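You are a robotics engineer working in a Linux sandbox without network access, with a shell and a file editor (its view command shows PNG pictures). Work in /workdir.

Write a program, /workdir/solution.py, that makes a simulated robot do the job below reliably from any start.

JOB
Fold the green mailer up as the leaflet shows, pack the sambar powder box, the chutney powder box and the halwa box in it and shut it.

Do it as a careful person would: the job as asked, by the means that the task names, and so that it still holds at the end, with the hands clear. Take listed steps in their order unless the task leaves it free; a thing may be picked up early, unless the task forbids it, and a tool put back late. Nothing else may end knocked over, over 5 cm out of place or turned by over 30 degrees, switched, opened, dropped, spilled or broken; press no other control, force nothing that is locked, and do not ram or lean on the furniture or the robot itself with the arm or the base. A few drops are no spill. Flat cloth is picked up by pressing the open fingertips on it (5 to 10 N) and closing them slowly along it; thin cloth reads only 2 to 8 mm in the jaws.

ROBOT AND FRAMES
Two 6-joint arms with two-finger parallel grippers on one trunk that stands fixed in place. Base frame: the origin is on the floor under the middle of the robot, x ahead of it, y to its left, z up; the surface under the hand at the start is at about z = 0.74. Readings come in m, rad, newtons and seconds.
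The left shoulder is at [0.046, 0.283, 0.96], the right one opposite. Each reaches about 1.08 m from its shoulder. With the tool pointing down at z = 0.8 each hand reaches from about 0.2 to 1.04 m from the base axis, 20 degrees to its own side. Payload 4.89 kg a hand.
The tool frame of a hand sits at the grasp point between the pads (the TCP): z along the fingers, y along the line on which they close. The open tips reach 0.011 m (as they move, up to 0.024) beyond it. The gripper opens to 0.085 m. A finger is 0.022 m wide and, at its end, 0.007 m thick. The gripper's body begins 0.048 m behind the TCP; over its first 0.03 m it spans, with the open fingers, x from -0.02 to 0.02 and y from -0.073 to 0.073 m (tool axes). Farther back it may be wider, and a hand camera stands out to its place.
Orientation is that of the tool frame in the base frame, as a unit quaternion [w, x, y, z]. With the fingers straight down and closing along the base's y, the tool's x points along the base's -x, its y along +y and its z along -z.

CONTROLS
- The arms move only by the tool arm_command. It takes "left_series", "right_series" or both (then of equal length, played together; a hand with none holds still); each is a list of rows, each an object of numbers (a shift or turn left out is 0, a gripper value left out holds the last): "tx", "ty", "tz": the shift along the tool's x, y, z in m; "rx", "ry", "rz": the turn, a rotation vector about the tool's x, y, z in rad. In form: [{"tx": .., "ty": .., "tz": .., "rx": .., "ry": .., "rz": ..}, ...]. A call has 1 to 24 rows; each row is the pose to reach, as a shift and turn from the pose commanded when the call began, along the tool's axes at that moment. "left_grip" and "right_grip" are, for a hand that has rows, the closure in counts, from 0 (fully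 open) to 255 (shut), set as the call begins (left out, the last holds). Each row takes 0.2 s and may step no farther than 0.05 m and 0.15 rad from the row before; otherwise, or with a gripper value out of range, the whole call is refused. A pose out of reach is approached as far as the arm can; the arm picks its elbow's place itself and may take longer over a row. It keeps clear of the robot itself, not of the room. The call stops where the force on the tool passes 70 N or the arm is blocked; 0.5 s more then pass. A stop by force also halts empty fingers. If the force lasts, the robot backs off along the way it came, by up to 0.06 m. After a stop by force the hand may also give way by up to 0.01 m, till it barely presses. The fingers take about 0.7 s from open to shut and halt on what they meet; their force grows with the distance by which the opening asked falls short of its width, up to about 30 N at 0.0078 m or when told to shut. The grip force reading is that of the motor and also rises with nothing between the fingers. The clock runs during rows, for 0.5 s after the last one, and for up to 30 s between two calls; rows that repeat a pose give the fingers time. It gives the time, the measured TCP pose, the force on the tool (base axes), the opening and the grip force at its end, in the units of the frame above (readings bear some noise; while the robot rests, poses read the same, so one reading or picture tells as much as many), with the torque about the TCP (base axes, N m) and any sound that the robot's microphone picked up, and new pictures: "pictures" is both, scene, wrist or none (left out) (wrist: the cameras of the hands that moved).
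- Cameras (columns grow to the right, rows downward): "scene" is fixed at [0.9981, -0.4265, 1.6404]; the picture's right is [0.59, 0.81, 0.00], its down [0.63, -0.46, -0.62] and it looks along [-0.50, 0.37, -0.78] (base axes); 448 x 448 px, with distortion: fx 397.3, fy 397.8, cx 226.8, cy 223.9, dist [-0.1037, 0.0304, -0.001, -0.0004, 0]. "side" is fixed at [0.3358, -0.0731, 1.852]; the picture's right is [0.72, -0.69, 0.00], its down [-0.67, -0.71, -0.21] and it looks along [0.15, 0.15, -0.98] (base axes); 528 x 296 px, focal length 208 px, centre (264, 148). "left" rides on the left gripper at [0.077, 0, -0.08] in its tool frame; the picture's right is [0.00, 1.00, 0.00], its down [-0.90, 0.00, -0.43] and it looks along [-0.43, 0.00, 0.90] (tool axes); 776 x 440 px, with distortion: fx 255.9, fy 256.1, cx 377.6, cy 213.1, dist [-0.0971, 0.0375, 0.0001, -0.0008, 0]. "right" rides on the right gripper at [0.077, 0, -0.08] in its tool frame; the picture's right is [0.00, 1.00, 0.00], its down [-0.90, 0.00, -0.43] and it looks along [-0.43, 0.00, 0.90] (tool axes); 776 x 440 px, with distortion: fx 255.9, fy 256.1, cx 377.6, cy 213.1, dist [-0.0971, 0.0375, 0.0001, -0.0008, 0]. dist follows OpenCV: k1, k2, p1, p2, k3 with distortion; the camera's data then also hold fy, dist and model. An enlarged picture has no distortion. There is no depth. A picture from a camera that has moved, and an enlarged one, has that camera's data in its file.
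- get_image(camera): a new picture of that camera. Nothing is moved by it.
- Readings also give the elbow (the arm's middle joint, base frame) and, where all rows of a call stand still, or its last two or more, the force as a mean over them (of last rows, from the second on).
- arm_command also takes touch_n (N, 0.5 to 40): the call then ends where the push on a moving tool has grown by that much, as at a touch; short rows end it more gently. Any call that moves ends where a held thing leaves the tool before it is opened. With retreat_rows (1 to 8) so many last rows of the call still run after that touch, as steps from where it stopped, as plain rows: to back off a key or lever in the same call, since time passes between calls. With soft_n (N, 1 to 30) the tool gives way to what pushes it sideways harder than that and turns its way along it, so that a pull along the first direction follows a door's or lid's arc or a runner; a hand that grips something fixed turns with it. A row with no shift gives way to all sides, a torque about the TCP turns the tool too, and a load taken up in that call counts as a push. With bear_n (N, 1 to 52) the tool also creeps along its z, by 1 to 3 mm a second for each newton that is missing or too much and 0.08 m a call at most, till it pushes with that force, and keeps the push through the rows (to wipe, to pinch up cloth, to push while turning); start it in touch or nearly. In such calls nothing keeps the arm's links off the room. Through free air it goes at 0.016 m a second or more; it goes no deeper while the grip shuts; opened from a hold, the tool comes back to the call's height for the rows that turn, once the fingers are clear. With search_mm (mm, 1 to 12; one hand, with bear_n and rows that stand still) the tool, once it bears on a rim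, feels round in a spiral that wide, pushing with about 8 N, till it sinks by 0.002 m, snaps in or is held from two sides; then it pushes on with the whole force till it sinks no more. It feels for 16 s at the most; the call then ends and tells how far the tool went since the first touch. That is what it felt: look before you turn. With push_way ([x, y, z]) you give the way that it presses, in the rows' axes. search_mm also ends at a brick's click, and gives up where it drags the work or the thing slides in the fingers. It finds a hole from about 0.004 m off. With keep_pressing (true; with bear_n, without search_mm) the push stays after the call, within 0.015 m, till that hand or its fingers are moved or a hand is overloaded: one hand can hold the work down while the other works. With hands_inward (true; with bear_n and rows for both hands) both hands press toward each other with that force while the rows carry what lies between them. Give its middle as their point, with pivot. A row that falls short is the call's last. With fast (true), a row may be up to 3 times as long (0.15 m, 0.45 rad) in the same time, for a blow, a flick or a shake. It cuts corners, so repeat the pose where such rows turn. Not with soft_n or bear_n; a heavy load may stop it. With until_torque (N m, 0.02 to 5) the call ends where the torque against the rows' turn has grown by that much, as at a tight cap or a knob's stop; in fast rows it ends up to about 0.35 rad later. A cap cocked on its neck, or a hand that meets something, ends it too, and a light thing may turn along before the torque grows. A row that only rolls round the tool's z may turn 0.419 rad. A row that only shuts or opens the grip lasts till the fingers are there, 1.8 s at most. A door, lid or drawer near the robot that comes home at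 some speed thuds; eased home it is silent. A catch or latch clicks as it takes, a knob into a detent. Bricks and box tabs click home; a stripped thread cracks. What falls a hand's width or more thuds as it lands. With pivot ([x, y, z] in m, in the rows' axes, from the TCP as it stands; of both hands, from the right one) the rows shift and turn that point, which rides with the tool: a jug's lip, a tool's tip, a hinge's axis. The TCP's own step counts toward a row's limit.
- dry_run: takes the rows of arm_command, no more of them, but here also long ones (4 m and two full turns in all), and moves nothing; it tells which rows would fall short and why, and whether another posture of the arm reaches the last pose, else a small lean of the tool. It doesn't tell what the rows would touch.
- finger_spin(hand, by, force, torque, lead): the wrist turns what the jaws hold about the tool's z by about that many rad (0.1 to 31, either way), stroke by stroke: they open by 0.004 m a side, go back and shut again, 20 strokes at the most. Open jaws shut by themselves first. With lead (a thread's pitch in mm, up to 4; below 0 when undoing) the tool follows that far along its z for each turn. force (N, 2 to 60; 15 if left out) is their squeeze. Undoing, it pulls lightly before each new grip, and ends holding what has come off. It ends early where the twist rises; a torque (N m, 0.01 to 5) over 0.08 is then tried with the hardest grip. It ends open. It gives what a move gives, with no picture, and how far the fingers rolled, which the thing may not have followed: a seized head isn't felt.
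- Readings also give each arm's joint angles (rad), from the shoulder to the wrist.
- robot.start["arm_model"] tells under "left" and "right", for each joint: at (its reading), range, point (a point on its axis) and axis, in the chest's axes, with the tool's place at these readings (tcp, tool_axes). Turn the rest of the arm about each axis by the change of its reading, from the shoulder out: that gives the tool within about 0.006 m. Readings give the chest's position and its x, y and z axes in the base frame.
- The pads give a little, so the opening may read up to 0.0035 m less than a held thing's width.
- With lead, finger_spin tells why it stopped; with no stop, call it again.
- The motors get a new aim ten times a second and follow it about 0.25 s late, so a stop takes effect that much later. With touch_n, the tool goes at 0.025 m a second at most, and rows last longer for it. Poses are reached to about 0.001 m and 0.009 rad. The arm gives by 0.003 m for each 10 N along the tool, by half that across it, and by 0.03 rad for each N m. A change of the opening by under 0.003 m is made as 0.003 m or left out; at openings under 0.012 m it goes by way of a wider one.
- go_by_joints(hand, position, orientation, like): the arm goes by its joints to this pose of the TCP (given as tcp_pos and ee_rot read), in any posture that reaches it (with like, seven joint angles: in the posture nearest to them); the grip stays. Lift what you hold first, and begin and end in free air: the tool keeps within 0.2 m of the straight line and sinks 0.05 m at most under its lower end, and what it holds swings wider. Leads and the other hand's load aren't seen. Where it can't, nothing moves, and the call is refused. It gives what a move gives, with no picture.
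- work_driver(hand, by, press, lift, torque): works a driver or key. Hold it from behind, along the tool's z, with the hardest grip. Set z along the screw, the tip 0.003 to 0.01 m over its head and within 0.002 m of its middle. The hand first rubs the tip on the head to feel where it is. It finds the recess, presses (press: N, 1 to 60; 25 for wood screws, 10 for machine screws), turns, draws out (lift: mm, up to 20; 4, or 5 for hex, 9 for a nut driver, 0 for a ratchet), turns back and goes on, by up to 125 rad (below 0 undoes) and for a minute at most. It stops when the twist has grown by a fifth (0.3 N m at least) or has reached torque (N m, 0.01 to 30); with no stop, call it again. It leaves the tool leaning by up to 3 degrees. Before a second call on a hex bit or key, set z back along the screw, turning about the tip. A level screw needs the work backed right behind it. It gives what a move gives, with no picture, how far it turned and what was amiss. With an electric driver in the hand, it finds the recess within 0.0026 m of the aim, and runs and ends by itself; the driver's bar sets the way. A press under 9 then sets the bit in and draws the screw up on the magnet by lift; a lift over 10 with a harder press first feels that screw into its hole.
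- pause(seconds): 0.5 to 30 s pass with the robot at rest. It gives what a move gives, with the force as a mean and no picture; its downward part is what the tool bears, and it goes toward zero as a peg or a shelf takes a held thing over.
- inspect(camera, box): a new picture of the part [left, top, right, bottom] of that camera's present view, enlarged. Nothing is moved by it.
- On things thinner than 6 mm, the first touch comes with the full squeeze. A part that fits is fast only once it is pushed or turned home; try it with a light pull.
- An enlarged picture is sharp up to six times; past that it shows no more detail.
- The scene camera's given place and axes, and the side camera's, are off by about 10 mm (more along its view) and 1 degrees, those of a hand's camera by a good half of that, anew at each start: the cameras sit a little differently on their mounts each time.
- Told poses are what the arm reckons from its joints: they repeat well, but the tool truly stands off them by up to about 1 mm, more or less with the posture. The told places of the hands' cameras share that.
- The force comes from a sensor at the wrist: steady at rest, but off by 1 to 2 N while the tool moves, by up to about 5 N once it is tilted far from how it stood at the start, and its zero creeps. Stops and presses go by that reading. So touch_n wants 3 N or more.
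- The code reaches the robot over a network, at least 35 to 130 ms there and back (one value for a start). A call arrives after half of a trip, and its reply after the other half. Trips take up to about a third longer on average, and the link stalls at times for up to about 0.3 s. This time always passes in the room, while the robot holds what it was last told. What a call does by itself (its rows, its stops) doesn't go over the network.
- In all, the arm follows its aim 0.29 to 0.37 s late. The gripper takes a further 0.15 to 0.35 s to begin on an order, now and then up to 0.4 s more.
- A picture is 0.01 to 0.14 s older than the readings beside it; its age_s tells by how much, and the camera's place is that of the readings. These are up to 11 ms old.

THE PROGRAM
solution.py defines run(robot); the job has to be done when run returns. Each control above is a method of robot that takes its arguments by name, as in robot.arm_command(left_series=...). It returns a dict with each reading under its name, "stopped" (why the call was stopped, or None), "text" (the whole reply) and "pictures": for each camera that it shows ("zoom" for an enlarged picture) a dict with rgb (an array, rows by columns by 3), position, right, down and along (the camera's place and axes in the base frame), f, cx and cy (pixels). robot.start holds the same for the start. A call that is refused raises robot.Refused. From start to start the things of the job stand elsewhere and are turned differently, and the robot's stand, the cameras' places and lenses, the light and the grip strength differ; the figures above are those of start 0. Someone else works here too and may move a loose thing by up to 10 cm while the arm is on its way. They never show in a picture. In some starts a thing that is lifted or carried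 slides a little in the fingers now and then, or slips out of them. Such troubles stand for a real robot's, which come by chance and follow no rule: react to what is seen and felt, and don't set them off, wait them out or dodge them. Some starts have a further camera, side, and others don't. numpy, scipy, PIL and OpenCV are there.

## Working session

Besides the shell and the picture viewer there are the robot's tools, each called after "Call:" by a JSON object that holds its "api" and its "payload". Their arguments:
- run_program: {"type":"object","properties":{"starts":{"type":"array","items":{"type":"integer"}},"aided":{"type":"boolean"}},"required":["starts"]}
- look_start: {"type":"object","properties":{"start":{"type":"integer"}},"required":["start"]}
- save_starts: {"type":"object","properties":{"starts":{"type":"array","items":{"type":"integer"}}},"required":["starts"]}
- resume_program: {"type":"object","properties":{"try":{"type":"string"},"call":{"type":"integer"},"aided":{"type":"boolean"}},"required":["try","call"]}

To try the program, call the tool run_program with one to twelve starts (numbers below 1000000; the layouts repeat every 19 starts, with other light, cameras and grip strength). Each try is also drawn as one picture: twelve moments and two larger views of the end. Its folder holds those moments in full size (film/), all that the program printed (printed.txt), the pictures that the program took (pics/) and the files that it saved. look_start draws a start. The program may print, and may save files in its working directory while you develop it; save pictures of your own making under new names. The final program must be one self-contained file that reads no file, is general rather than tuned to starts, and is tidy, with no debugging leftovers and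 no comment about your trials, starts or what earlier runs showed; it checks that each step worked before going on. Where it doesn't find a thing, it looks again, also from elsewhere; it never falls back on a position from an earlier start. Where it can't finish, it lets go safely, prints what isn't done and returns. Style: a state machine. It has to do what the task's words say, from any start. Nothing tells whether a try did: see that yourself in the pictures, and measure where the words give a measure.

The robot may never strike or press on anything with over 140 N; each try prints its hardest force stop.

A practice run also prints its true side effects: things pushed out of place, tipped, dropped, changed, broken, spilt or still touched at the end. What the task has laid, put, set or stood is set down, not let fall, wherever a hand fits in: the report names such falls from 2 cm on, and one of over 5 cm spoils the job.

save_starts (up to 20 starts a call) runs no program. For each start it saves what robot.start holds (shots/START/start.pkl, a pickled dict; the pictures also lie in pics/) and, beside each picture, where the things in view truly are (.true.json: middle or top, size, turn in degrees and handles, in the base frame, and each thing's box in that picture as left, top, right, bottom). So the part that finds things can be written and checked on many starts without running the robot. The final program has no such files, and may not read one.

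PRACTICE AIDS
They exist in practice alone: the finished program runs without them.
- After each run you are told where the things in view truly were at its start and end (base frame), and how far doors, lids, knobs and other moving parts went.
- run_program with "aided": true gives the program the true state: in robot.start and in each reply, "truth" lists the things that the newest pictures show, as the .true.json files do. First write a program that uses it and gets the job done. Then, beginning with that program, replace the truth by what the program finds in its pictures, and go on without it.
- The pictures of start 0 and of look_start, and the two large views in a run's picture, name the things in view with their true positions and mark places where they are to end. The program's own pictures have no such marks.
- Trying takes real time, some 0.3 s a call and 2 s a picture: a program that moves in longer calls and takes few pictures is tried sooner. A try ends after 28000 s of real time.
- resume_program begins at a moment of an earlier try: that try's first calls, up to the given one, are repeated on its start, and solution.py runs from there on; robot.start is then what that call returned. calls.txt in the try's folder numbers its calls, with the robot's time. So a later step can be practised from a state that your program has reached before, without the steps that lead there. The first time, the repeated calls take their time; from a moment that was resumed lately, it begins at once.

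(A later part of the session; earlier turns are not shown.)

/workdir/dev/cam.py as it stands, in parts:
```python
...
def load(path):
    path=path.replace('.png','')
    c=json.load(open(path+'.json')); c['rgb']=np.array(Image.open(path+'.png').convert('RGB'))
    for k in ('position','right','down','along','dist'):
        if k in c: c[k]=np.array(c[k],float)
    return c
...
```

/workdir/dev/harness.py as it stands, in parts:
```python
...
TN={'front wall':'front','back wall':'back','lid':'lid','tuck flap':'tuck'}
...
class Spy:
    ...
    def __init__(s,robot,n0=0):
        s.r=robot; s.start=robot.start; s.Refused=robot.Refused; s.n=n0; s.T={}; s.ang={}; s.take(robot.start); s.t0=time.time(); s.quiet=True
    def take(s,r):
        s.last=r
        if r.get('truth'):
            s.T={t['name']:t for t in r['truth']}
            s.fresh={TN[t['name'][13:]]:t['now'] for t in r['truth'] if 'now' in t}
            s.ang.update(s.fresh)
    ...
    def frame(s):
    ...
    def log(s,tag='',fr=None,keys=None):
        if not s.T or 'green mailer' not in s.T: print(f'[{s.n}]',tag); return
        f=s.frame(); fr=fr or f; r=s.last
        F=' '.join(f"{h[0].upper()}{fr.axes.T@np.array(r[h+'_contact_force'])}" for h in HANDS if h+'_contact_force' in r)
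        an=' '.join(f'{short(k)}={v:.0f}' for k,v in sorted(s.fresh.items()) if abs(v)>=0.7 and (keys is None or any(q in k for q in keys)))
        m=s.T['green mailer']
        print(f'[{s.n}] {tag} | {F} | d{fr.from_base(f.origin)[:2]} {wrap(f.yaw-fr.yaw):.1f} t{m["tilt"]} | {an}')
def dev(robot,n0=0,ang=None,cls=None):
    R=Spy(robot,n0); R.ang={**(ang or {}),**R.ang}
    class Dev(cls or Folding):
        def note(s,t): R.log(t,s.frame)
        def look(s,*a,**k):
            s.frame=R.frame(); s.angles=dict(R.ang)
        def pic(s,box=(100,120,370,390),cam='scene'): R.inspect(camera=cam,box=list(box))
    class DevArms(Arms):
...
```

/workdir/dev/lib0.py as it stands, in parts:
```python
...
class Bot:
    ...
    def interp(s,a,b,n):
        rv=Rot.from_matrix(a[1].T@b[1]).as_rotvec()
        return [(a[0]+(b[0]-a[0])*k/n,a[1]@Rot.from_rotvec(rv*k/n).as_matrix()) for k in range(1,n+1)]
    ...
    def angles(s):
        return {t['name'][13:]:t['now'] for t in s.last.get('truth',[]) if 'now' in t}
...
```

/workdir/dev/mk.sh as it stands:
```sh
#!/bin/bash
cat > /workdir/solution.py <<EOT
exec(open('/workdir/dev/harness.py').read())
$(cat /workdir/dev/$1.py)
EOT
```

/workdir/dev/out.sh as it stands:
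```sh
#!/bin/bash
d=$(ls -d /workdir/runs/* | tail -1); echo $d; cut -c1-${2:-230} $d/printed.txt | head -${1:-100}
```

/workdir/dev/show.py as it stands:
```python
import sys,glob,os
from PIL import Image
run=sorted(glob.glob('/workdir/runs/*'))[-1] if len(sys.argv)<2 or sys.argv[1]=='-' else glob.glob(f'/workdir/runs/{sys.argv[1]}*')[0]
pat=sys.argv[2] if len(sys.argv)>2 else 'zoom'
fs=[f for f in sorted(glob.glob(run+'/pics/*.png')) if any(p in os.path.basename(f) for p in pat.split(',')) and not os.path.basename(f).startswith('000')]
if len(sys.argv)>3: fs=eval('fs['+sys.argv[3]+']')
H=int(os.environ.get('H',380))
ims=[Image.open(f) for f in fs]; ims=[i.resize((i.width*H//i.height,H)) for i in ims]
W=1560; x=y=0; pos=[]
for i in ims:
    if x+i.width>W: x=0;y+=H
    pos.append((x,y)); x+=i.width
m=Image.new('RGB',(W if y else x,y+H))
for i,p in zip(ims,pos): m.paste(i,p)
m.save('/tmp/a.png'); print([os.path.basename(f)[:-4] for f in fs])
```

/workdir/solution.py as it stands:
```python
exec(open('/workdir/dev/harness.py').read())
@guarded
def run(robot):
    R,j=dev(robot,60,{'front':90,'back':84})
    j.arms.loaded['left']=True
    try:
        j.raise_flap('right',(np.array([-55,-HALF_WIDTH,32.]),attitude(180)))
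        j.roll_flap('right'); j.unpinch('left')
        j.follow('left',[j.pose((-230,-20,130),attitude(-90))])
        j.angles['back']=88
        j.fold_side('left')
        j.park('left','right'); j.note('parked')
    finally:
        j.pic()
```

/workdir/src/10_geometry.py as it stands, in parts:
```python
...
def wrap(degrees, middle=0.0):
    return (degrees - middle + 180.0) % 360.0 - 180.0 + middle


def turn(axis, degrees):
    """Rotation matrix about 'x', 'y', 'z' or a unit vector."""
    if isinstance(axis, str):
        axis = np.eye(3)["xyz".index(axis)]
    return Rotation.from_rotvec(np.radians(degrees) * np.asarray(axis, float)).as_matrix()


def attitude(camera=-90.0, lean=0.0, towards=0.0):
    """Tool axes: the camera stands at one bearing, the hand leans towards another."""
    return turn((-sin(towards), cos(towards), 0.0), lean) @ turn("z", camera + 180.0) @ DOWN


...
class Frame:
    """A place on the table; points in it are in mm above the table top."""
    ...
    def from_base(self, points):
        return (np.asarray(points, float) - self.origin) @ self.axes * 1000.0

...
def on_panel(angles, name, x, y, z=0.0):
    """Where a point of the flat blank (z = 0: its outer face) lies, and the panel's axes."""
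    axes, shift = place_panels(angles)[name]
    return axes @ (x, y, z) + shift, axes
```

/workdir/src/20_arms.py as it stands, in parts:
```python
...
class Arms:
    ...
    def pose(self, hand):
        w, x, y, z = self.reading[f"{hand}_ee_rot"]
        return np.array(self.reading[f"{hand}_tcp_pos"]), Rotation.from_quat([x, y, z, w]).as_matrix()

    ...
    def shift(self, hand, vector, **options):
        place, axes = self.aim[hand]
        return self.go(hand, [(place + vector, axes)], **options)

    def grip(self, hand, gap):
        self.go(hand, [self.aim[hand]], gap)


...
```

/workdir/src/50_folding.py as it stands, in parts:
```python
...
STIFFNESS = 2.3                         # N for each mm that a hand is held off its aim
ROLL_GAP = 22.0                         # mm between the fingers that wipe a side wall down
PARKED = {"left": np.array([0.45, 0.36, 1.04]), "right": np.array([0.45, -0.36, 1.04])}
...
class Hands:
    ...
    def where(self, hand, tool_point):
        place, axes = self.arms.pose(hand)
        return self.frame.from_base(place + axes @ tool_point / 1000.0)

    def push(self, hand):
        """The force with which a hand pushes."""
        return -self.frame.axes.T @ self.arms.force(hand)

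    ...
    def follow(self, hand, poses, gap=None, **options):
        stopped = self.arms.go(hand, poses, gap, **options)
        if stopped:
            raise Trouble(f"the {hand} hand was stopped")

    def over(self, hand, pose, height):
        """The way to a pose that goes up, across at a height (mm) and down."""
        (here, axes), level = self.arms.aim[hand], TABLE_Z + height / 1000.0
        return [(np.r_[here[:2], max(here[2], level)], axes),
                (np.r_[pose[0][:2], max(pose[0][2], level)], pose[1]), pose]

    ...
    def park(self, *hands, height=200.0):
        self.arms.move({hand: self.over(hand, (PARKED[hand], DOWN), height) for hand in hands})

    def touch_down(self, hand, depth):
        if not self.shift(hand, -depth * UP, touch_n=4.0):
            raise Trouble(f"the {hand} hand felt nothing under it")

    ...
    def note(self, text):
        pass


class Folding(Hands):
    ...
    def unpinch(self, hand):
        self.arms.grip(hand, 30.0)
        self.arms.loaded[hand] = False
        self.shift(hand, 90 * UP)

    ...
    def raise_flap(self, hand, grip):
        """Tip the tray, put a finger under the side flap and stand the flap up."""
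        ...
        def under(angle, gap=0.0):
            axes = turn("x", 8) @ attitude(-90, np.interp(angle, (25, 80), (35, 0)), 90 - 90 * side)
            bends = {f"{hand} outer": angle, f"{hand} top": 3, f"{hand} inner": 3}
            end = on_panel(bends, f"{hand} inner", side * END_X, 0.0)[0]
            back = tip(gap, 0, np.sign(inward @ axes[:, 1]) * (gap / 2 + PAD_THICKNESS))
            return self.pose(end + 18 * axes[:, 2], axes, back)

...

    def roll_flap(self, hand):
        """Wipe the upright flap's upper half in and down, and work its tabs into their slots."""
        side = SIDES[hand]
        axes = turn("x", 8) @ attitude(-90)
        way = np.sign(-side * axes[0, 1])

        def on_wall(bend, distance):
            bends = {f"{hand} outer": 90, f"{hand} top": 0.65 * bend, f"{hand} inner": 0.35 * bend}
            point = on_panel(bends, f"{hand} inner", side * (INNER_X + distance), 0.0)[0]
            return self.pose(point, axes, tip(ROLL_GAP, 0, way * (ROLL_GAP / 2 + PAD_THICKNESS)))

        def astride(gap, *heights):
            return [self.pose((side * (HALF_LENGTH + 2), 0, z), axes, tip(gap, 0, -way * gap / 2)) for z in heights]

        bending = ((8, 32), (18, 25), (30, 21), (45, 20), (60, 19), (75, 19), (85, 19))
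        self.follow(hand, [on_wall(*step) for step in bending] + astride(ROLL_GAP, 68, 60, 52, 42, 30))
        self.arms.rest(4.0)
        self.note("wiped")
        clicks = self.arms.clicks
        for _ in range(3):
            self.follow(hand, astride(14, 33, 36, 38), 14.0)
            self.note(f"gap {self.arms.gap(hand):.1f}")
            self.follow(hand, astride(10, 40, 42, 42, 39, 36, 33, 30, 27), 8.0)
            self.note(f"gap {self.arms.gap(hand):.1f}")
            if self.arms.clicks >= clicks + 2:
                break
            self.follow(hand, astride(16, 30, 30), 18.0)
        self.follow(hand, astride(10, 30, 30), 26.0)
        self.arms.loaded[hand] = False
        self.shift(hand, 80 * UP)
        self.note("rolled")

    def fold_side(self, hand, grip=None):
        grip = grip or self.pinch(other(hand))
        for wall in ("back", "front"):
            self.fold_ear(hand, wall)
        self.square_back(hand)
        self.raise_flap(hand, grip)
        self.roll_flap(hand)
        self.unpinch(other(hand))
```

Call:
{"api": "resume_program", "payload": {"try": "runs/022_start9", "call": 60, "aided": true}}

```text
start 9: the program ran to its end; ended at 312 s after 60 calls; force stops 0; side effects: none; picture: runs/028_start9/film.png
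truly, at the start (base frame, m): green mailer middle [0.572, 0.027, 0.741], turned -99.0 degrees; sambar powder box middle [0.634, 0.425, 0.75], turned 13.0 degrees; green mailer inside top [0.576, 0.027, 0.743], turned -99.0 degrees; chutney powder box middle [0.406, 0.319, 0.75], turned -33.0 degrees; halwa box middle [0.499, -0.309, 0.75], turned -58.0 degrees; green mailer right outer wall middle [0.55, -0.111, 0.741], turned to -0.0 degrees (shut 90.0, open 0.0); green mailer left inner wall middle [0.605, 0.234, 0.741], turned to 0.0 degrees (shut 90.0, open 0.0); green mailer right wall top middle [0.545, -0.145, 0.741], turned to 0.0 degrees (shut 90.0, open 0.0); green mailer right inner wall middle [0.539, -0.179, 0.741], turned to 0.0 degrees (shut 90.0, open 0.0); green mailer right front ear middle [0.462, -0.089, 0.741], turned to -0.0 degrees (shut 90.0, open 0.0); green mailer right back ear middle [0.641, -0.117, 0.741], turned to 0.0 degrees (shut 90.0, open 0.0); green mailer left wall top middle [0.6, 0.2, 0.741], turned to 0.0 degrees (shut 90.0, open 0.0); green mailer front wall middle [0.482, 0.042, 0.741], turned to 0.0 degrees (shut 90.0, open 0.0); green mailer back wall middle [0.663, 0.013, 0.741], turned to -0.0 degrees (shut 90.0, open 0.0); green mailer left outer wall middle [0.594, 0.165, 0.741], turned to -0.0 degrees (shut 90.0, open 0.0); green mailer left front ear middle [0.503, 0.172, 0.741], turned to -0.0 degrees (shut 90.0, open 0.0)
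truly, at the end (base frame, m): green mailer middle [0.47, 0.001, 0.741], turned -90.0 degrees; sambar powder box middle [0.634, 0.425, 0.75], turned 13.0 degrees; green mailer inside top [0.474, 0.001, 0.743], turned -90.0 degrees; chutney powder box middle [0.406, 0.319, 0.75], turned -33.0 degrees; halwa box middle [0.499, -0.309, 0.75], turned -58.0 degrees; green mailer left lid wing middle [0.532, 0.121, 0.864], turned to 0.3 degrees (shut 90.0, open 0.0); green mailer right lid wing middle [0.531, -0.12, 0.864], turned to 0.0 degrees (shut 90.0, open 0.0); green mailer right wall top middle [0.469, -0.147, 0.794], turned to 43.3 degrees (shut 90.0, open 0.0); green mailer right inner wall middle [0.469, -0.117, 0.808], turned to 65.8 degrees (shut 90.0, open 0.0); green mailer left wall top middle [0.47, 0.106, 0.805], turned to 79.5 degrees (shut 90.0, open 0.0); green mailer right outer wall middle [0.469, -0.127, 0.766], turned to 51.0 degrees (shut 90.0, open 0.0); green mailer left outer wall middle [0.47, 0.11, 0.773], turned to 89.6 degrees (shut 90.0, open 0.0); green mailer left front ear middle [0.437, 0.106, 0.772], turned to 89.5 degrees (shut 90.0, open 0.0); green mailer left inner wall middle [0.47, 0.103, 0.775], turned to 99.7 degrees (shut 90.0, open 0.0); green mailer right front ear middle [0.436, -0.104, 0.772], turned to 89.4 degrees (shut 90.0, open 0.0); green mailer left back ear middle [0.505, 0.106, 0.773], turned to 89.5 degrees (shut 90.0, open 0.0)
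truly, parts that move: green mailer right outer wall turns from 90 (shut) to 0 (open) degrees: -0 at the start, -0 to 90.4 on the way, 51 at the end; green mailer left inner wall turns from 90 (shut) to 0 (open) degrees: 0 at the start, 0 to 102.9 on the way, 99.7 at the end; green mailer right wall top turns from 90 (shut) to 0 (open) degrees: 0 at the start, 0 to 77.9 on the way, 43.3 at the end; green mailer right inner wall turns from 90 (shut) to 0 (open) degrees: 0 at the start, 0 to 113.2 on the way, 65.8 at the end; green mailer right front ear turns from 90 (shut) to 0 (open) degrees: -0 at the start, -9.4 to 152.5 on the way, 89.4 at the end; green mailer right back ear turns from 90 (shut) to 0 (open) degrees: 0 at the start, -7.6 to 151.5 on the way, 88.1 at the end; green mailer left wall top turns from 90 (shut) to 0 (open) degrees: 0 at the start, 0 to 83.5 on the way, 79.5 at the end; green mailer front wall turns from 90 (shut) to 0 (open) degrees: 0 at the start, 0 to 91.4 on the way, 89.9 at the end
T=70
[76] gap 14.0 | L[ 0.4 -0.3  1.5] R[-0.8 -0.1 -2.3] | d[-0.2 -1.3] -0.3 t2 | back=83 front=91 LFE=-9 LT=1 lid=4 RBE=90 RFE=90 RI=107 RO=90 RT=65
[77] gap 9.1 | L[-0.5 -0.6 -0.4] R[ 1.6 -0.2  8.2] | d[-0.7 -0.6] -0.2 t0 | back=83 front=90 LFE=-9 LT=1 lid=4 RBE=90 RFE=90 RI=113 RO=90 RT=67
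[80] rolled | L[ 0.3  0.1 -0.2] R[-0.9 -0.2  0.1] | d[-0.1 -0.6] -0.4 t0 | back=82 front=90 LFE=-9 LT=1 lid=4 RBE=88 RFE=90 RI=66 RO=52 RT=44
[86] pinched 2.8 | L[ 0.9 -0.6  0.5] R[-0.7 -0.3  0.6] | d[0.1 0.8] 0.2 t0 | back=81 front=90 LFE=-9 LT=1 lid=4 RBE=88 RFE=90 RI=66 RO=51 RT=43
[90] ear free | L[-0.9  1.1 -0.3] R[-0.8 -0.   0.7] | d[0.1 0.6] 0.2 t0 | front=90 LBE=87 LFE=-9 LT=1 RBE=88 RFE=90 RI=66 RO=51 RT=43
[94] ear free | L[-0.7  1.4  0.1] R[-1.   0.1  0.2] | d[0.1 0.5] 0.2 t0 | back=77 front=90 LBE=87 LFE=90 LT=1 RBE=88 RFE=89 RI=66 RO=51 RT=43
[97] left | L[1.5 1.8 1.2] R[-0.4 -0.2  0.6] | d[-0.1  0.8] 0.2 t0 | back=84 front=90 LBE=87 LT=1 RBE=88 RFE=89 RI=66 RO=51 RT=43
[103] upright | L[-1.3 -0.4 -1.4] R[-0.2 -0.1  0.6] | d[-0.2  0.5] 0.0 t0 | front=90 LBE=90 LFE=90 LI=6 LO=90 LT=7 RBE=88 RFE=89 RI=66 RO=51 RT=43
[105] wiped | L[-0.7  0.1  1.8] R[-0.9  0.1 -0.9] | d[-0.2  0.4] 0.2 t0 | front=90 LBE=90 LFE=90 LI=76 LO=89 LT=84 RBE=88 RFE=89 RI=66 RO=51 RT=43
[107] gap 12.9 | L[ 0.5  0.  -0.8] R[-1.4 -0.2  0. ] | d[-0.  -0.4] 0.3 t0 | front=90 LBE=90 LFE=90 LI=103 LO=90 LT=71 RBE=88 RFE=89 RI=66 RO=51 RT=43
[108] gap 9.5 | L[-1.8 -2.4 10.1] R[-2.2  0.6 -1.5] | d[-0.1 -0.1] 0.5 t0 | front=90 LBE=90 LFE=90 LI=103 LO=90 LT=77 RBE=88 RFE=89 RI=66 RO=51 RT=43
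[110] gap 14.0 | L[-0.8 -0.1 -1. ] R[-1.2  0.1  0.3] | d[0.3 0.2] 0.1 t0 | front=90 LBE=90 LFE=90 LI=102 LO=90 LT=77 RBE=88 RFE=89 RI=66 RO=51 RT=43
[111] gap 9.5 | L[-1.3 -1.3  6. ] R[-1.2 -0.3  1.4] | d[ 0.2 -0.3] 0.2 t0 | front=90 LBE=90 LFE=90 LI=100 LO=90 LT=80 RBE=88 RFE=89 RI=66 RO=51 RT=43
[113] gap 14.3 | L[-1.2 -0.5 -1.2] R[-1.2  0.3  0. ] | d[0.2 0.2] 0.1 t0 | front=90 LBE=90 LFE=90 LI=100 LO=90 LT=80 RBE=88 RFE=89 RI=66 RO=51 RT=43
  ~~ call 114 heard: click, click
[114] gap 9.5 | L[-2.9 -7.  28.7] R[-1.7  1.4  0.2] | d[0.2 0.1] 0.0 t0 | front=90 LBE=90 LFE=90 LI=100 LO=90 LT=80 RBE=88 RFE=89 RI=66 RO=51 RT=43
[116] rolled | L[-0.9 -0.3 -0.8] R[-1.2  0.1 -0.1] | d[ 0.2 -0.3] 0.2 t0 | front=90 LBE=90 LFE=90 LI=100 LO=90 LT=80 RBE=88 RFE=89 RI=66 RO=51 RT=43
[119] parked | L[ 0.2 -0.1 -0.3] R[-0.8 -0.   0.4] | d[-0.  -0.3] 0.2 t0 | LBE=90 LFE=90 LI=100 LO=90 LT=80 RBE=88 RFE=89 RI=66 RO=51 RT=43
```

```bash
cd /workdir && dev/out.sh 8; H=500 python dev/show.py 028 zoom
```

```text
/workdir/runs/028_start9
[66] upright | L[-0.5 -0.2  1.1] R[ 0.3 -0.7  0.1] | d[-0.3  0. ] -0.2 t0 | back=81 front=90 LFE=-9 LO=1 LT=1 lid=4 RBE=90 RFE=90 RI=6 RO=90 RT=7
[68] wiped | L[0.5 0.3 1.3] R[-1.  -0.1  2.6] | d[-0.2 -0.1] -0.2 t0 | back=83 front=90 LFE=-9 LO=1 LT=1 lid=4 RBE=90 RFE=90 RI=83 RO=89 RT=78
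[70] gap 14.3 | L[-0.2 -0.5  0.5] R[-0.1  0.4 -0.3] | d[-0.1 -0.4] -0.5 t0 | back=83 front=90 LFE=-9 LT=1 lid=4 RBE=89 RFE=90 RI=104 RO=89 RT=67
[71] gap 9.1 | L[-0.8 -1.  -0.5] R[ 3.6 -3.7 24.9] | d[-0.5 -0.5] -0.2 t0 | back=83 front=90 LFE=-9 LT=1 lid=4 RBE=90 RFE=90 RI=111 RO=90 RT=69
[73] gap 14.0 | L[ 0.  -0.2  2. ] R[-0.5 -0.4 -2.3] | d[-0.2 -0.9] -0.4 t2 | back=83 front=91 LFE=-9 LT=1 lid=4 RBE=90 RFE=90 RI=105 RO=90 RT=66
[74] gap 9.1 | L[ 0.7 -0.1 -1.1] R[0.6 0.2 6.1] | d[-0.4 -0.5] -0.3 t0 | back=83 front=90 LFE=-9 LT=1 lid=4 RBE=90 RFE=90 RI=110 RO=90 RT=70
[76] gap 14.0 | L[ 0.4 -0.3  1.5] R[-0.8 -0.1 -2.3] | d[-0.2 -1.3] -0.3 t2 | back=83 front=91 LFE=-9 LT=1 lid=4 RBE=90 RFE=90 RI=107 RO=90 RT=65
[77] gap 9.1 | L[-0.5 -0.6 -0.4] R[ 1.6 -0.2  8.2] | d[-0.7 -0.6] -0.2 t0 | back=83 front=90 LFE=-9 LT=1 lid=4 RBE=90 RFE=90 RI=113 RO=90 RT=67
['156_zoom']
```

View /tmp/a.png

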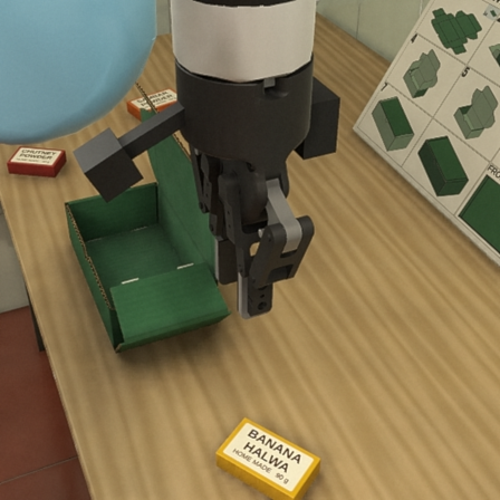

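```bash
cd /workdir && cat > dev/t2.py <<'E'
@guarded
def run(robot):
    R,j=dev(robot,71,{'front':90,'back':82})
    j.arms.loaded={'left':True,'right':True}
    hand='right'; side=1
    def astride(y,z,t):
        axes = turn("x", t) @ attitude(-90)
        return j.pose((side * 105.0, y, z), axes, tip(10))
    keys=['top','inner','outer','back']
    def L(t):
        R.log(f'{t} z {j.where(hand,tip(j.arms.gap(hand)))[2]:.1f} gap {j.arms.gap(hand):.1f}',j.frame,keys)
    j.follow(hand,[astride(0,36,8),astride(12,34,22),astride(25,30,35)],step=0.01); L('tilted')
    for z in (25,21,17,13,9,5):
        j.follow(hand,[astride(25,z,35)]*2); L(f'press {z}')
        if j.push(hand)[2]<-32: break
    j.follow(hand,[astride(25,z+10,35),astride(22,30,35)],22.0); L('open')
    j.shift(hand,70*UP); L('out')
E
dev/mk.sh t2
```

```text
(no output)
```

Call:
{"api": "resume_program", "payload": {"try": "runs/028_start9", "call": 71, "aided": true}}

```text
start 9: the program ran to its end; ended at 209 s after 8 calls; force stops 0; side effects: parcel front is still touched; picture: runs/029_start9/film.png
truly, at the start (base frame, m): green mailer middle [0.572, 0.027, 0.741], turned -99.0 degrees; sambar powder box middle [0.634, 0.425, 0.75], turned 13.0 degrees; green mailer inside top [0.576, 0.027, 0.743], turned -99.0 degrees; chutney powder box middle [0.406, 0.319, 0.75], turned -33.0 degrees; halwa box middle [0.499, -0.309, 0.75], turned -58.0 degrees; green mailer right outer wall middle [0.55, -0.111, 0.741], turned to -0.0 degrees (shut 90.0, open 0.0); green mailer left inner wall middle [0.605, 0.234, 0.741], turned to 0.0 degrees (shut 90.0, open 0.0); green mailer right wall top middle [0.545, -0.145, 0.741], turned to 0.0 degrees (shut 90.0, open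 0.0); green mailer right inner wall middle [0.539, -0.179, 0.741], turned to 0.0 degrees (shut 90.0, open 0.0); green mailer right front ear middle [0.462, -0.089, 0.741], turned to -0.0 degrees (shut 90.0, open 0.0); green mailer right back ear middle [0.641, -0.117, 0.741], turned to 0.0 degrees (shut 90.0, open 0.0); green mailer left wall top middle [0.6, 0.2, 0.741], turned to 0.0 degrees (shut 90.0, open 0.0); green mailer front wall middle [0.482, 0.042, 0.741], turned to 0.0 degrees (shut 90.0, open 0.0); green mailer back wall middle [0.663, 0.013, 0.741], turned to -0.0 degrees (shut 90.0, open 0.0); green mailer left outer wall middle [0.594, 0.165, 0.741], turned to -0.0 degrees (shut 90.0, open 0.0); green mailer left front ear middle [0.503, 0.172, 0.741], turned to -0.0 degrees (shut 90.0, open 0.0)
truly, at the end (base frame, m): green mailer middle [0.47, 0.001, 0.742], turned -91.0 degrees; sambar powder box middle [0.634, 0.425, 0.75], turned 13.0 degrees; green mailer inside top [0.474, 0.001, 0.743], turned -91.0 degrees; chutney powder box middle [0.406, 0.319, 0.75], turned -33.0 degrees; halwa box middle [0.499, -0.309, 0.75], turned -58.0 degrees; green mailer right wall top middle [0.469, -0.104, 0.805], turned to 88.0 degrees (shut 90.0, open 0.0); green mailer right lid wing middle [0.529, -0.12, 0.864], turned to 0.3 degrees (shut 90.0, open 0.0); green mailer front wall middle [0.409, 0.002, 0.773], turned to 89.7 degrees (shut 90.0, open 0.0); green mailer right inner wall middle [0.469, -0.1, 0.774], turned to 91.3 degrees (shut 90.0, open 0.0); green mailer right outer wall middle [0.469, -0.107, 0.773], turned to 89.6 degrees (shut 90.0, open 0.0); green mailer left front ear middle [0.406, 0.134, 0.772], turned to -9.1 degrees (shut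 90.0, open 0.0); green mailer right back ear middle [0.503, -0.104, 0.773], turned to 89.5 degrees (shut 90.0, open 0.0); green mailer right front ear middle [0.435, -0.103, 0.772], turned to 89.5 degrees (shut 90.0, open 0.0); green mailer left outer wall middle [0.471, 0.141, 0.742], turned to 0.5 degrees (shut 90.0, open 0.0); green mailer lid middle [0.531, 0.0, 0.864], turned to 4.0 degrees (shut 90.0, open 0.0); green mailer back wall middle [0.531, 0.001, 0.773], turned to 87.9 degrees (shut 90.0, open 0.0)
truly, parts that move: green mailer right outer wall turns from 90 (shut) to 0 (open) degrees: -0 at the start, -0 to 90.4 on the way, 89.6 at the end; green mailer left inner wall turns from 90 (shut) to 0 (open) degrees: 0 at the start, 0 to 0 on the way, 0 at the end; green mailer right wall top turns from 90 (shut) to 0 (open) degrees: 0 at the start, 0 to 88.9 on the way, 88 at the end; green mailer right inner wall turns from 90 (shut) to 0 (open) degrees: 0 at the start, 0 to 111.1 on the way, 91.3 at the end; green mailer right front ear turns from 90 (shut) to 0 (open) degrees: -0 at the start, -0 to 90 on the way, 89.5 at the end; green mailer right back ear turns from 90 (shut) to 0 (open) degrees: 0 at the start, 0 to 90.3 on the way, 89.5 at the end; green mailer left wall top turns from 90 (shut) to 0 (open) degrees: 0 at the start, 0 to 1.2 on the way, 1.1 at the end; green mailer front wall turns from 90 (shut) to 0 (open) degrees: 0 at the start, 0 to 90.4 on the way, 89.7 at the end
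[72] tilted z 24.2 gap 10.1 | L[ 3.1  7.6 -1.6] R[-4.1 -6.4 10.7] | d[-1.9  6.4] 2.3 t0 | back=84 LT=1 RBE=90 RI=105 RO=90 RT=75
[73] press 25 z 20.0 gap 10.1 | L[ 2.7  7.6 -1.5] R[-4.2 -3.2 12.4] | d[-1.7  6.4] 2.3 t0 | back=84 LT=1 RBE=90 RI=105 RO=90 RT=76
[74] press 21 z 15.5 gap 10.1 | L[ 2.2  6.9 -1.3] R[-3.2 -2.5 12.4] | d[-1.9  6.3] 2.3 t0 | back=84 LT=1 RBE=90 RI=104 RO=90 RT=76
[75] press 17 z 13.6 gap 10.5 | L[ 1.9  6.9 -1.5] R[-2.4 -3.2 18.2] | d[-1.9  6. ] 2.2 t0 | back=84 LT=1 RBE=90 RI=100 RO=90 RT=80
  ~~ call 76 heard: click, click
[76] press 13 z 12.6 gap 10.5 | L[ 2.8  7.7 -2. ] R[-2.  -2.8 25.6] | d[-1.9  5.8] 2.2 t0 | back=88 LT=1 RBE=90 RI=97 RO=90 RT=84
[77] press 9 z 11.9 gap 10.5 | L[ 2.3  7.2 -1.9] R[-1.3 -3.3 34.8] | d[-1.9  5.6] 2.3 t0 | back=88 LT=1 RBE=90 RI=92 RO=90 RT=89
  SHORT call 78 right 11 mm 0 deg [0.531, 0.599, 0.0, 2.353, 3.492, 1.869, 0.454]
[78] open z 19.4 gap 22.4 | L[-0.3  0.1  0.2] R[-0.9 -0.2  0. ] | d[0.  0.6] 0.2 t0 | back=88 RBE=90 RI=91 RO=90 RT=88
  SHORT call 79 right 11 mm 0 deg [0.531, 0.377, 0.0, 2.351, 3.269, 1.869, 0.454]
[79] out z 89.1 gap 22.4 | L[-0.2 -0.3  0.2] R[-0.8 -0.3 -0.1] | d[0.3 0.4] 0.1 t0 | back=88 RBE=90 RI=91 RO=90 RT=88
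```

```bash
cd /workdir
python - <<'E'
import json
t=json.load(open('shots/9/pics/000_scene.true.json')) if __import__('os').path.exists('shots/9/pics/000_scene.true.json') else None
import glob
f=glob.glob('shots/9/**/*scene*.true.json',recursive=True)[0]
for x in json.load(open(f))[:5]: print(x)
s=open('src/50_folding.py').read()
i=s.index('    def roll_flap'); k=s.index('    def fold_side')
s=s[:i]+'''    def roll_flap(self, hand):
        """Wipe the upright flap's upper half in and down, and press its tabs home with the palm."""
        side = SIDES[hand]
        axes = turn("x", ROLL_TILT) @ attitude(-90)
        way = np.sign(-side * axes[0, 1])

        def on_wall(bend, distance):
            bends = {f"{hand} outer": 90, f"{hand} top": 0.62 * bend, f"{hand} inner": 0.38 * bend}
            point = on_panel(bends, f"{hand} inner", side * (INNER_X + distance), 10.0)[0]
            return self.pose(point, axes, tip(ROLL_GAP, PAD_HALF_WIDTH, way * (ROLL_GAP / 2 + PAD_THICKNESS)))

        def astride(gap, *heights):
            outer_pad = tip(gap, PAD_HALF_WIDTH, -way * gap / 2)
            return [self.pose((side * (HALF_LENGTH + 2), 12, z), axes, outer_pad) for z in heights]

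        bending = ((8, 34), (20, 30), (35, 28), (50, 27), (65, 27), (82, 27))
        self.follow(hand, [on_wall(*step) for step in bending] + astride(ROLL_GAP, 66, 58, 50, 42))
        self.note("wiped")
        clicks = self.arms.clicks
        for _ in range(3):
            self.follow(hand, astride(18, 40, 40), 18.0)
            self.follow(hand, astride(10, 42, 44, 44, 44), 7.0)
            self.note(f"gap {self.arms.gap(hand):.1f}")
            self.follow(hand, astride(9, 35, 26, 18, 12, 7, 2, -2, -2))
            self.note(f"pressed, gap {self.arms.gap(hand):.1f} z {self.where(hand, tip(9, 11))[2]:.1f}")
            self.follow(hand, astride(10, 12, 20), 18.0)
            if self.arms.clicks >= clicks + 2:
                break
        self.arms.loaded[hand] = False
        self.follow(hand, astride(14, 25, 90), 26.0)
        self.note("rolled")

'''+s[k:]
s=s.replace('ROLL_GAP = 22.0 ','ROLL_TILT = 38.0                        # degrees by which that hand leans to the front\nROLL_GAP = 30.0 ')
s=s.replace('axes = turn("x", 8) @ attitude(-90, np.interp(angle, (25, 80), (35, 0)), 90 - 90 * side)',
 'axes = (turn("x", np.interp(angle, (35, 85), (5, ROLL_TILT)))\n                    @ attitude(-90, np.interp(angle, (25, 80), (35, 0)), 90 - 90 * side))')
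s=s.replace('return self.pose(end + 18 * axes[:, 2], axes, back)','return self.pose(end + 18 * axes[:, 2], axes, back)')
open('src/50_folding.py','w').write(s)
open('src/60_packing.py','w').write('''# ---------------------------------------------------------------- packing

BOXES = {"sambar": (90.0, 52.0), "chutney": (75.0, 50.0), "halwa": (85.0, 50.0)}
BOX_HEIGHT = 20.0
BOX_AXES = attitude(-90, 15, -90)       # a box is held across its width, clear of the open lid
BOX_Y = 3.5


class Packing(Folding):
    def pick(self, hand, name, box):
        """Take a box across its width; its frame has y along its length."""
        width = BOXES[name][1]
        box = Frame(box.x, box.y, wrap(2 * box.yaw, 2 * (ROLL_MIDDLE[hand] - 90)) / 2)

        def at(z):
            return box.pose((0, 0, z), BOX_AXES, tip(width))

        self.follow(hand, self.over(hand, at(40), 110.0) + [at(20), at(8)], width + 24)
        self.follow(hand, [at(8)] * 3, width - 6)
        self.note(f"gripped {self.arms.gap(hand):.1f}")
        self.arms.carrying = True
        self.follow(hand, [at(25)])

    def put(self, hand, name, x):
        width = BOXES[name][1]

        def at(y, z):
            return self.pose((x, y, z), BOX_AXES, tip(width))

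        self.follow(hand, self.over(hand, at(-12, 88), 110.0) + [at(-2, 74), at(BOX_Y, 50), at(BOX_Y, 18)])
        self.touch_down(hand, 14.0)
        self.note(f"down {self.where(hand, tip(width))}")
        self.arms.carrying = False
        self.arms.grip(hand, width + 5)
        self.follow(hand, [at(BOX_Y, 30), at(-25, 95)])

    def spread(self, hand):
        """Push the first two boxes apart with the backs of the opening fingers."""
        def at(y, z, gap):
            return self.pose((0, y, z), BOX_AXES, tip(gap))

        self.follow(hand, [at(-25, 95, 0), at(BOX_Y, 40, 0), at(BOX_Y, 12, 0)], 0.0)
        for gap in (20, 38, 56):
            self.follow(hand, [at(BOX_Y, 11, gap)], gap)
        self.follow(hand, [at(BOX_Y, 11, 56)], 48.0)
        self.follow(hand, [at(BOX_Y, 35, 48), at(-25, 95, 48)])
''')
s=open('dev/harness.py').read()
s=s.replace("class Dev(cls or Folding):","class Dev(cls or globals().get('Closing') or Packing):")
s=s.replace("        def pic(s","""        def box(s,n):
            t=[t for k,t in R.ALL.items() if k.startswith(n)][0]; return Frame(*t['centre'][:2],t['yaw']+90)
        def boxes(s):
            for n in BOXES:
                t=[t for k,t in R.ALL.items() if k.startswith(n)][0]; print('   ',n,s.frame.from_base(t['centre']),round(wrap(2*(t['yaw']+90-s.frame.yaw))/2,1),t.get('tilt'))
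        def pic(s""")
s=s.replace("s.T={}; s.ang={};","s.T={}; s.ALL={}; s.ang={};").replace("            s.fresh={TN","            s.ALL.update(s.T)\n            s.fresh={TN")
open('dev/harness.py','w').write(s)
E
cat > dev/t2.py <<'E'
@guarded
def run(robot):
    R,j=dev(robot,60,{'front':90,'back':84})
    j.arms.loaded['left']=True
    try:
        j.raise_flap('right',(np.array([-55,-HALF_WIDTH,32.]),attitude(180)))
        j.roll_flap('right'); j.unpinch('left')
        j.follow('left',[j.pose((-230,-20,130),attitude(-90))])
        j.angles['back']=88
        j.fold_side('left')
        j.park('left','right'); j.note('parked'); j.look()
        j.pick('left','sambar',j.box('sambar')); j.put('left','sambar',-38)
        j.pick('left','chutney',j.box('chutney')); j.put('left','chutney',38)
        j.spread('left'); j.park('left'); j.boxes()
        j.pick('right','halwa',j.box('halwa')); j.put('right','halwa',0)
        j.park('right'); j.note('packed'); j.boxes()
    finally:
        j.pic()
E
dev/mk.sh t2
```

```text
Traceback (most recent call last):
  File "<stdin>", line 5, in <module>
KeyError: slice(None, 5, None)
```

Call:
{"api": "resume_program", "payload": {"try": "runs/022_start9", "call": 60, "aided": true}}

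```text
start 9: the program crashed; ended at 310 s after 60 calls; force stops 0; side effects: none; picture: runs/030_start9/film.png
truly, at the start (base frame, m): green mailer middle [0.572, 0.027, 0.741], turned -99.0 degrees; sambar powder box middle [0.634, 0.425, 0.75], turned 13.0 degrees; green mailer inside top [0.576, 0.027, 0.743], turned -99.0 degrees; chutney powder box middle [0.406, 0.319, 0.75], turned -33.0 degrees; halwa box middle [0.499, -0.309, 0.75], turned -58.0 degrees; green mailer right outer wall middle [0.55, -0.111, 0.741], turned to -0.0 degrees (shut 90.0, open 0.0); green mailer left inner wall middle [0.605, 0.234, 0.741], turned to 0.0 degrees (shut 90.0, open 0.0); green mailer right wall top middle [0.545, -0.145, 0.741], turned to 0.0 degrees (shut 90.0, open 0.0); green mailer right inner wall middle [0.539, -0.179, 0.741], turned to 0.0 degrees (shut 90.0, open 0.0); green mailer right front ear middle [0.462, -0.089, 0.741], turned to -0.0 degrees (shut 90.0, open 0.0); green mailer right back ear middle [0.641, -0.117, 0.741], turned to 0.0 degrees (shut 90.0, open 0.0); green mailer left wall top middle [0.6, 0.2, 0.741], turned to 0.0 degrees (shut 90.0, open 0.0); green mailer front wall middle [0.482, 0.042, 0.741], turned to 0.0 degrees (shut 90.0, open 0.0); green mailer back wall middle [0.663, 0.013, 0.741], turned to -0.0 degrees (shut 90.0, open 0.0); green mailer left outer wall middle [0.594, 0.165, 0.741], turned to -0.0 degrees (shut 90.0, open 0.0); green mailer left front ear middle [0.503, 0.172, 0.741], turned to -0.0 degrees (shut 90.0, open 0.0)
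truly, at the end (base frame, m): green mailer middle [0.471, 0.001, 0.741], turned -91.0 degrees; sambar powder box middle [0.634, 0.425, 0.75], turned 13.0 degrees; green mailer inside top [0.475, 0.001, 0.743], turned -91.0 degrees; chutney powder box middle [0.406, 0.319, 0.75], turned -33.0 degrees; halwa box middle [0.499, -0.309, 0.75], turned -58.0 degrees; green mailer right lid wing middle [0.54, -0.121, 0.864], turned to -0.1 degrees (shut 90.0, open 0.0); green mailer left lid wing middle [0.542, 0.12, 0.864], turned to 0.4 degrees (shut 90.0, open 0.0); green mailer right wall top middle [0.469, -0.147, 0.794], turned to 43.5 degrees (shut 90.0, open 0.0); green mailer right inner wall middle [0.469, -0.118, 0.808], turned to 65.0 degrees (shut 90.0, open 0.0); green mailer left wall top middle [0.472, 0.106, 0.806], turned to 72.6 degrees (shut 90.0, open 0.0); green mailer right outer wall middle [0.469, -0.128, 0.766], turned to 50.9 degrees (shut 90.0, open 0.0); green mailer left outer wall middle [0.472, 0.109, 0.773], turned to 89.8 degrees (shut 90.0, open 0.0); green mailer left front ear middle [0.438, 0.106, 0.772], turned to 89.6 degrees (shut 90.0, open 0.0); green mailer left inner wall middle [0.472, 0.102, 0.776], turned to 106.4 degrees (shut 90.0, open 0.0); green mailer right front ear middle [0.436, -0.104, 0.772], turned to 89.4 degrees (shut 90.0, open 0.0); green mailer left back ear middle [0.509, 0.105, 0.775], turned to 89.5 degrees (shut 90.0, open 0.0)
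truly, parts that move: green mailer right outer wall turns from 90 (shut) to 0 (open) degrees: -0 at the start, -0 to 90.3 on the way, 50.9 at the end; green mailer left inner wall turns from 90 (shut) to 0 (open) degrees: 0 at the start, 0 to 108 on the way, 106.4 at the end; green mailer right wall top turns from 90 (shut) to 0 (open) degrees: 0 at the start, 0 to 78 on the way, 43.5 at the end; green mailer right inner wall turns from 90 (shut) to 0 (open) degrees: 0 at the start, 0 to 110.8 on the way, 65 at the end; green mailer right front ear turns from 90 (shut) to 0 (open) degrees: -0 at the start, -0 to 90 on the way, 89.4 at the end; green mailer right back ear turns from 90 (shut) to 0 (open) degrees: 0 at the start, 0 to 89.9 on the way, 88.2 at the end; green mailer left wall top turns from 90 (shut) to 0 (open) degrees: 0 at the start, 0 to 76.6 on the way, 72.6 at the end; green mailer front wall turns from 90 (shut) to 0 (open) degrees: 0 at the start, 0 to 90.7 on the way, 89.3 at the end
0.4  0.3] | d[-0.7  0.1] 0.0 t0 | back=82 front=90 LFE=-9 lid=4 RBE=88 RFE=90 RI=65 RO=51 RT=44
[86] pinched 2.8 | L[ 0.8 -0.2  0.5] R[-0.8 -0.3  0.5] | d[0.5 1. ] -0.2 t1 | back=80 front=89 LFE=-9 lid=4 RBE=88 RFE=90 RI=65 RO=51 RT=44
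[90] ear free | L[-1.5  1.6 -0.3] R[-1.2  0.1  0.5] | d[0.2 0.9] 0.1 t1 | front=89 LBE=86 LT=1 RBE=88 RFE=90 RI=65 RO=51 RT=44
[94] ear free | L[-0.   1.7  0. ] R[-0.8  0.5  0.7] | d[0.2 0.7] 0.1 t1 | front=89 LBE=86 LFE=90 LT=1 RBE=88 RFE=90 RI=65 RO=51 RT=44
[97] left | L[0.8 2.4 1.6] R[-0.9  0.2  0.2] | d[0.1 0.8] 0.1 t1 | front=89 LBE=86 LT=1 RBE=88 RFE=90 RI=65 RO=51 RT=44
[103] upright | L[-2.  -0.8 -0.3] R[-0.5 -0.1  0.8] | d[1.2 1.4] -0.4 t1 | front=89 LBE=89 LFE=90 LI=6 LO=89 LT=7 RFE=90 RI=65 RO=51 RT=44
[105] wiped | L[0.7 0.1 1.5] R[-1.7  0.3 -0.7] | d[0.3 1. ] -0.2 t0 | front=89 LBE=89 LFE=90 LI=85 LO=89 LT=77 RFE=90 RI=65 RO=51 RT=44
[106] gap 14.3 | L[ 1.3 -1.5 -1.6] R[-3.6  0.4  0.7] | d[-0.4  0.9] 0.1 t1 | front=89 LBE=90 LFE=90 LI=98 LO=89 LT=73 RFE=89 RI=65 RO=51 RT=44
[107] gap 9.5 | L[ 2.4 -0.6  5.2] R[-5.   1.2 -0.9] | d[0.2 0.5] 0.0 t0 | front=90 LBE=90 LFE=90 LI=108 LO=90 LT=72 RFE=89 RI=65 RO=51 RT=44
[109] gap 14.0 | L[-0.5 -0.7 -1.1] R[-1.1 -0.   0.4] | d[0.5 1. ] -0.2 t0 | front=89 LBE=90 LFE=90 LI=107 LO=90 LT=72 RFE=89 RI=65 RO=51 RT=44
[110] gap 9.1 | L[ 2.4 -1.3  6.3] R[-4.4  1.  -0.9] | d[0.  0.8] 0.1 t0 | front=90 LBE=90 LFE=90 LI=107 LO=90 LT=73 RFE=89 RI=65 RO=51 RT=44
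[112] gap 14.3 | L[-0.4 -0.4 -1. ] R[-0.8  0.1  0.2] | d[0.5 1. ] -0.2 t0 | front=89 LBE=90 LFE=90 LI=106 LO=90 LT=72 RFE=89 RI=65 RO=51 RT=44
[113] gap 9.5 | L[-0.5 -7.8 27.5] R[-4.4  2.1 -1.5] | d[0.1 0.8] 0.2 t0 | front=90 LBE=90 LFE=90 LI=107 LO=90 LT=73 RFE=89 RI=65 RO=51 RT=44
[116] rolled | L[-0.3 -0.3 -1. ] R[-0.9  0.4  0.3] | d[0.5 1. ] -0.2 t0 | front=89 LBE=90 LFE=90 LI=106 LO=90 LT=73 RFE=89 RI=65 RO=51 RT=44
[119] parked | L[-0.1 -0.4  0.4] R[-1.  -0.4  0.4] | d[0.4 0.9] -0.3 t0 | LBE=90 LFE=90 LI=106 LO=90 LT=73 RFE=89 RI=65 RO=51 RT=44
Traceback (most recent call last):
  File "<string>", line 69, in run
  File "solution.py", line 13, in run
    j.pick('left','sambar',j.box('sambar')); j.put('left','sambar',-38)
    ^^^^^^
AttributeError: 'Dev' object has no attribute 'pick'. Did you mean: 'pic'?
```

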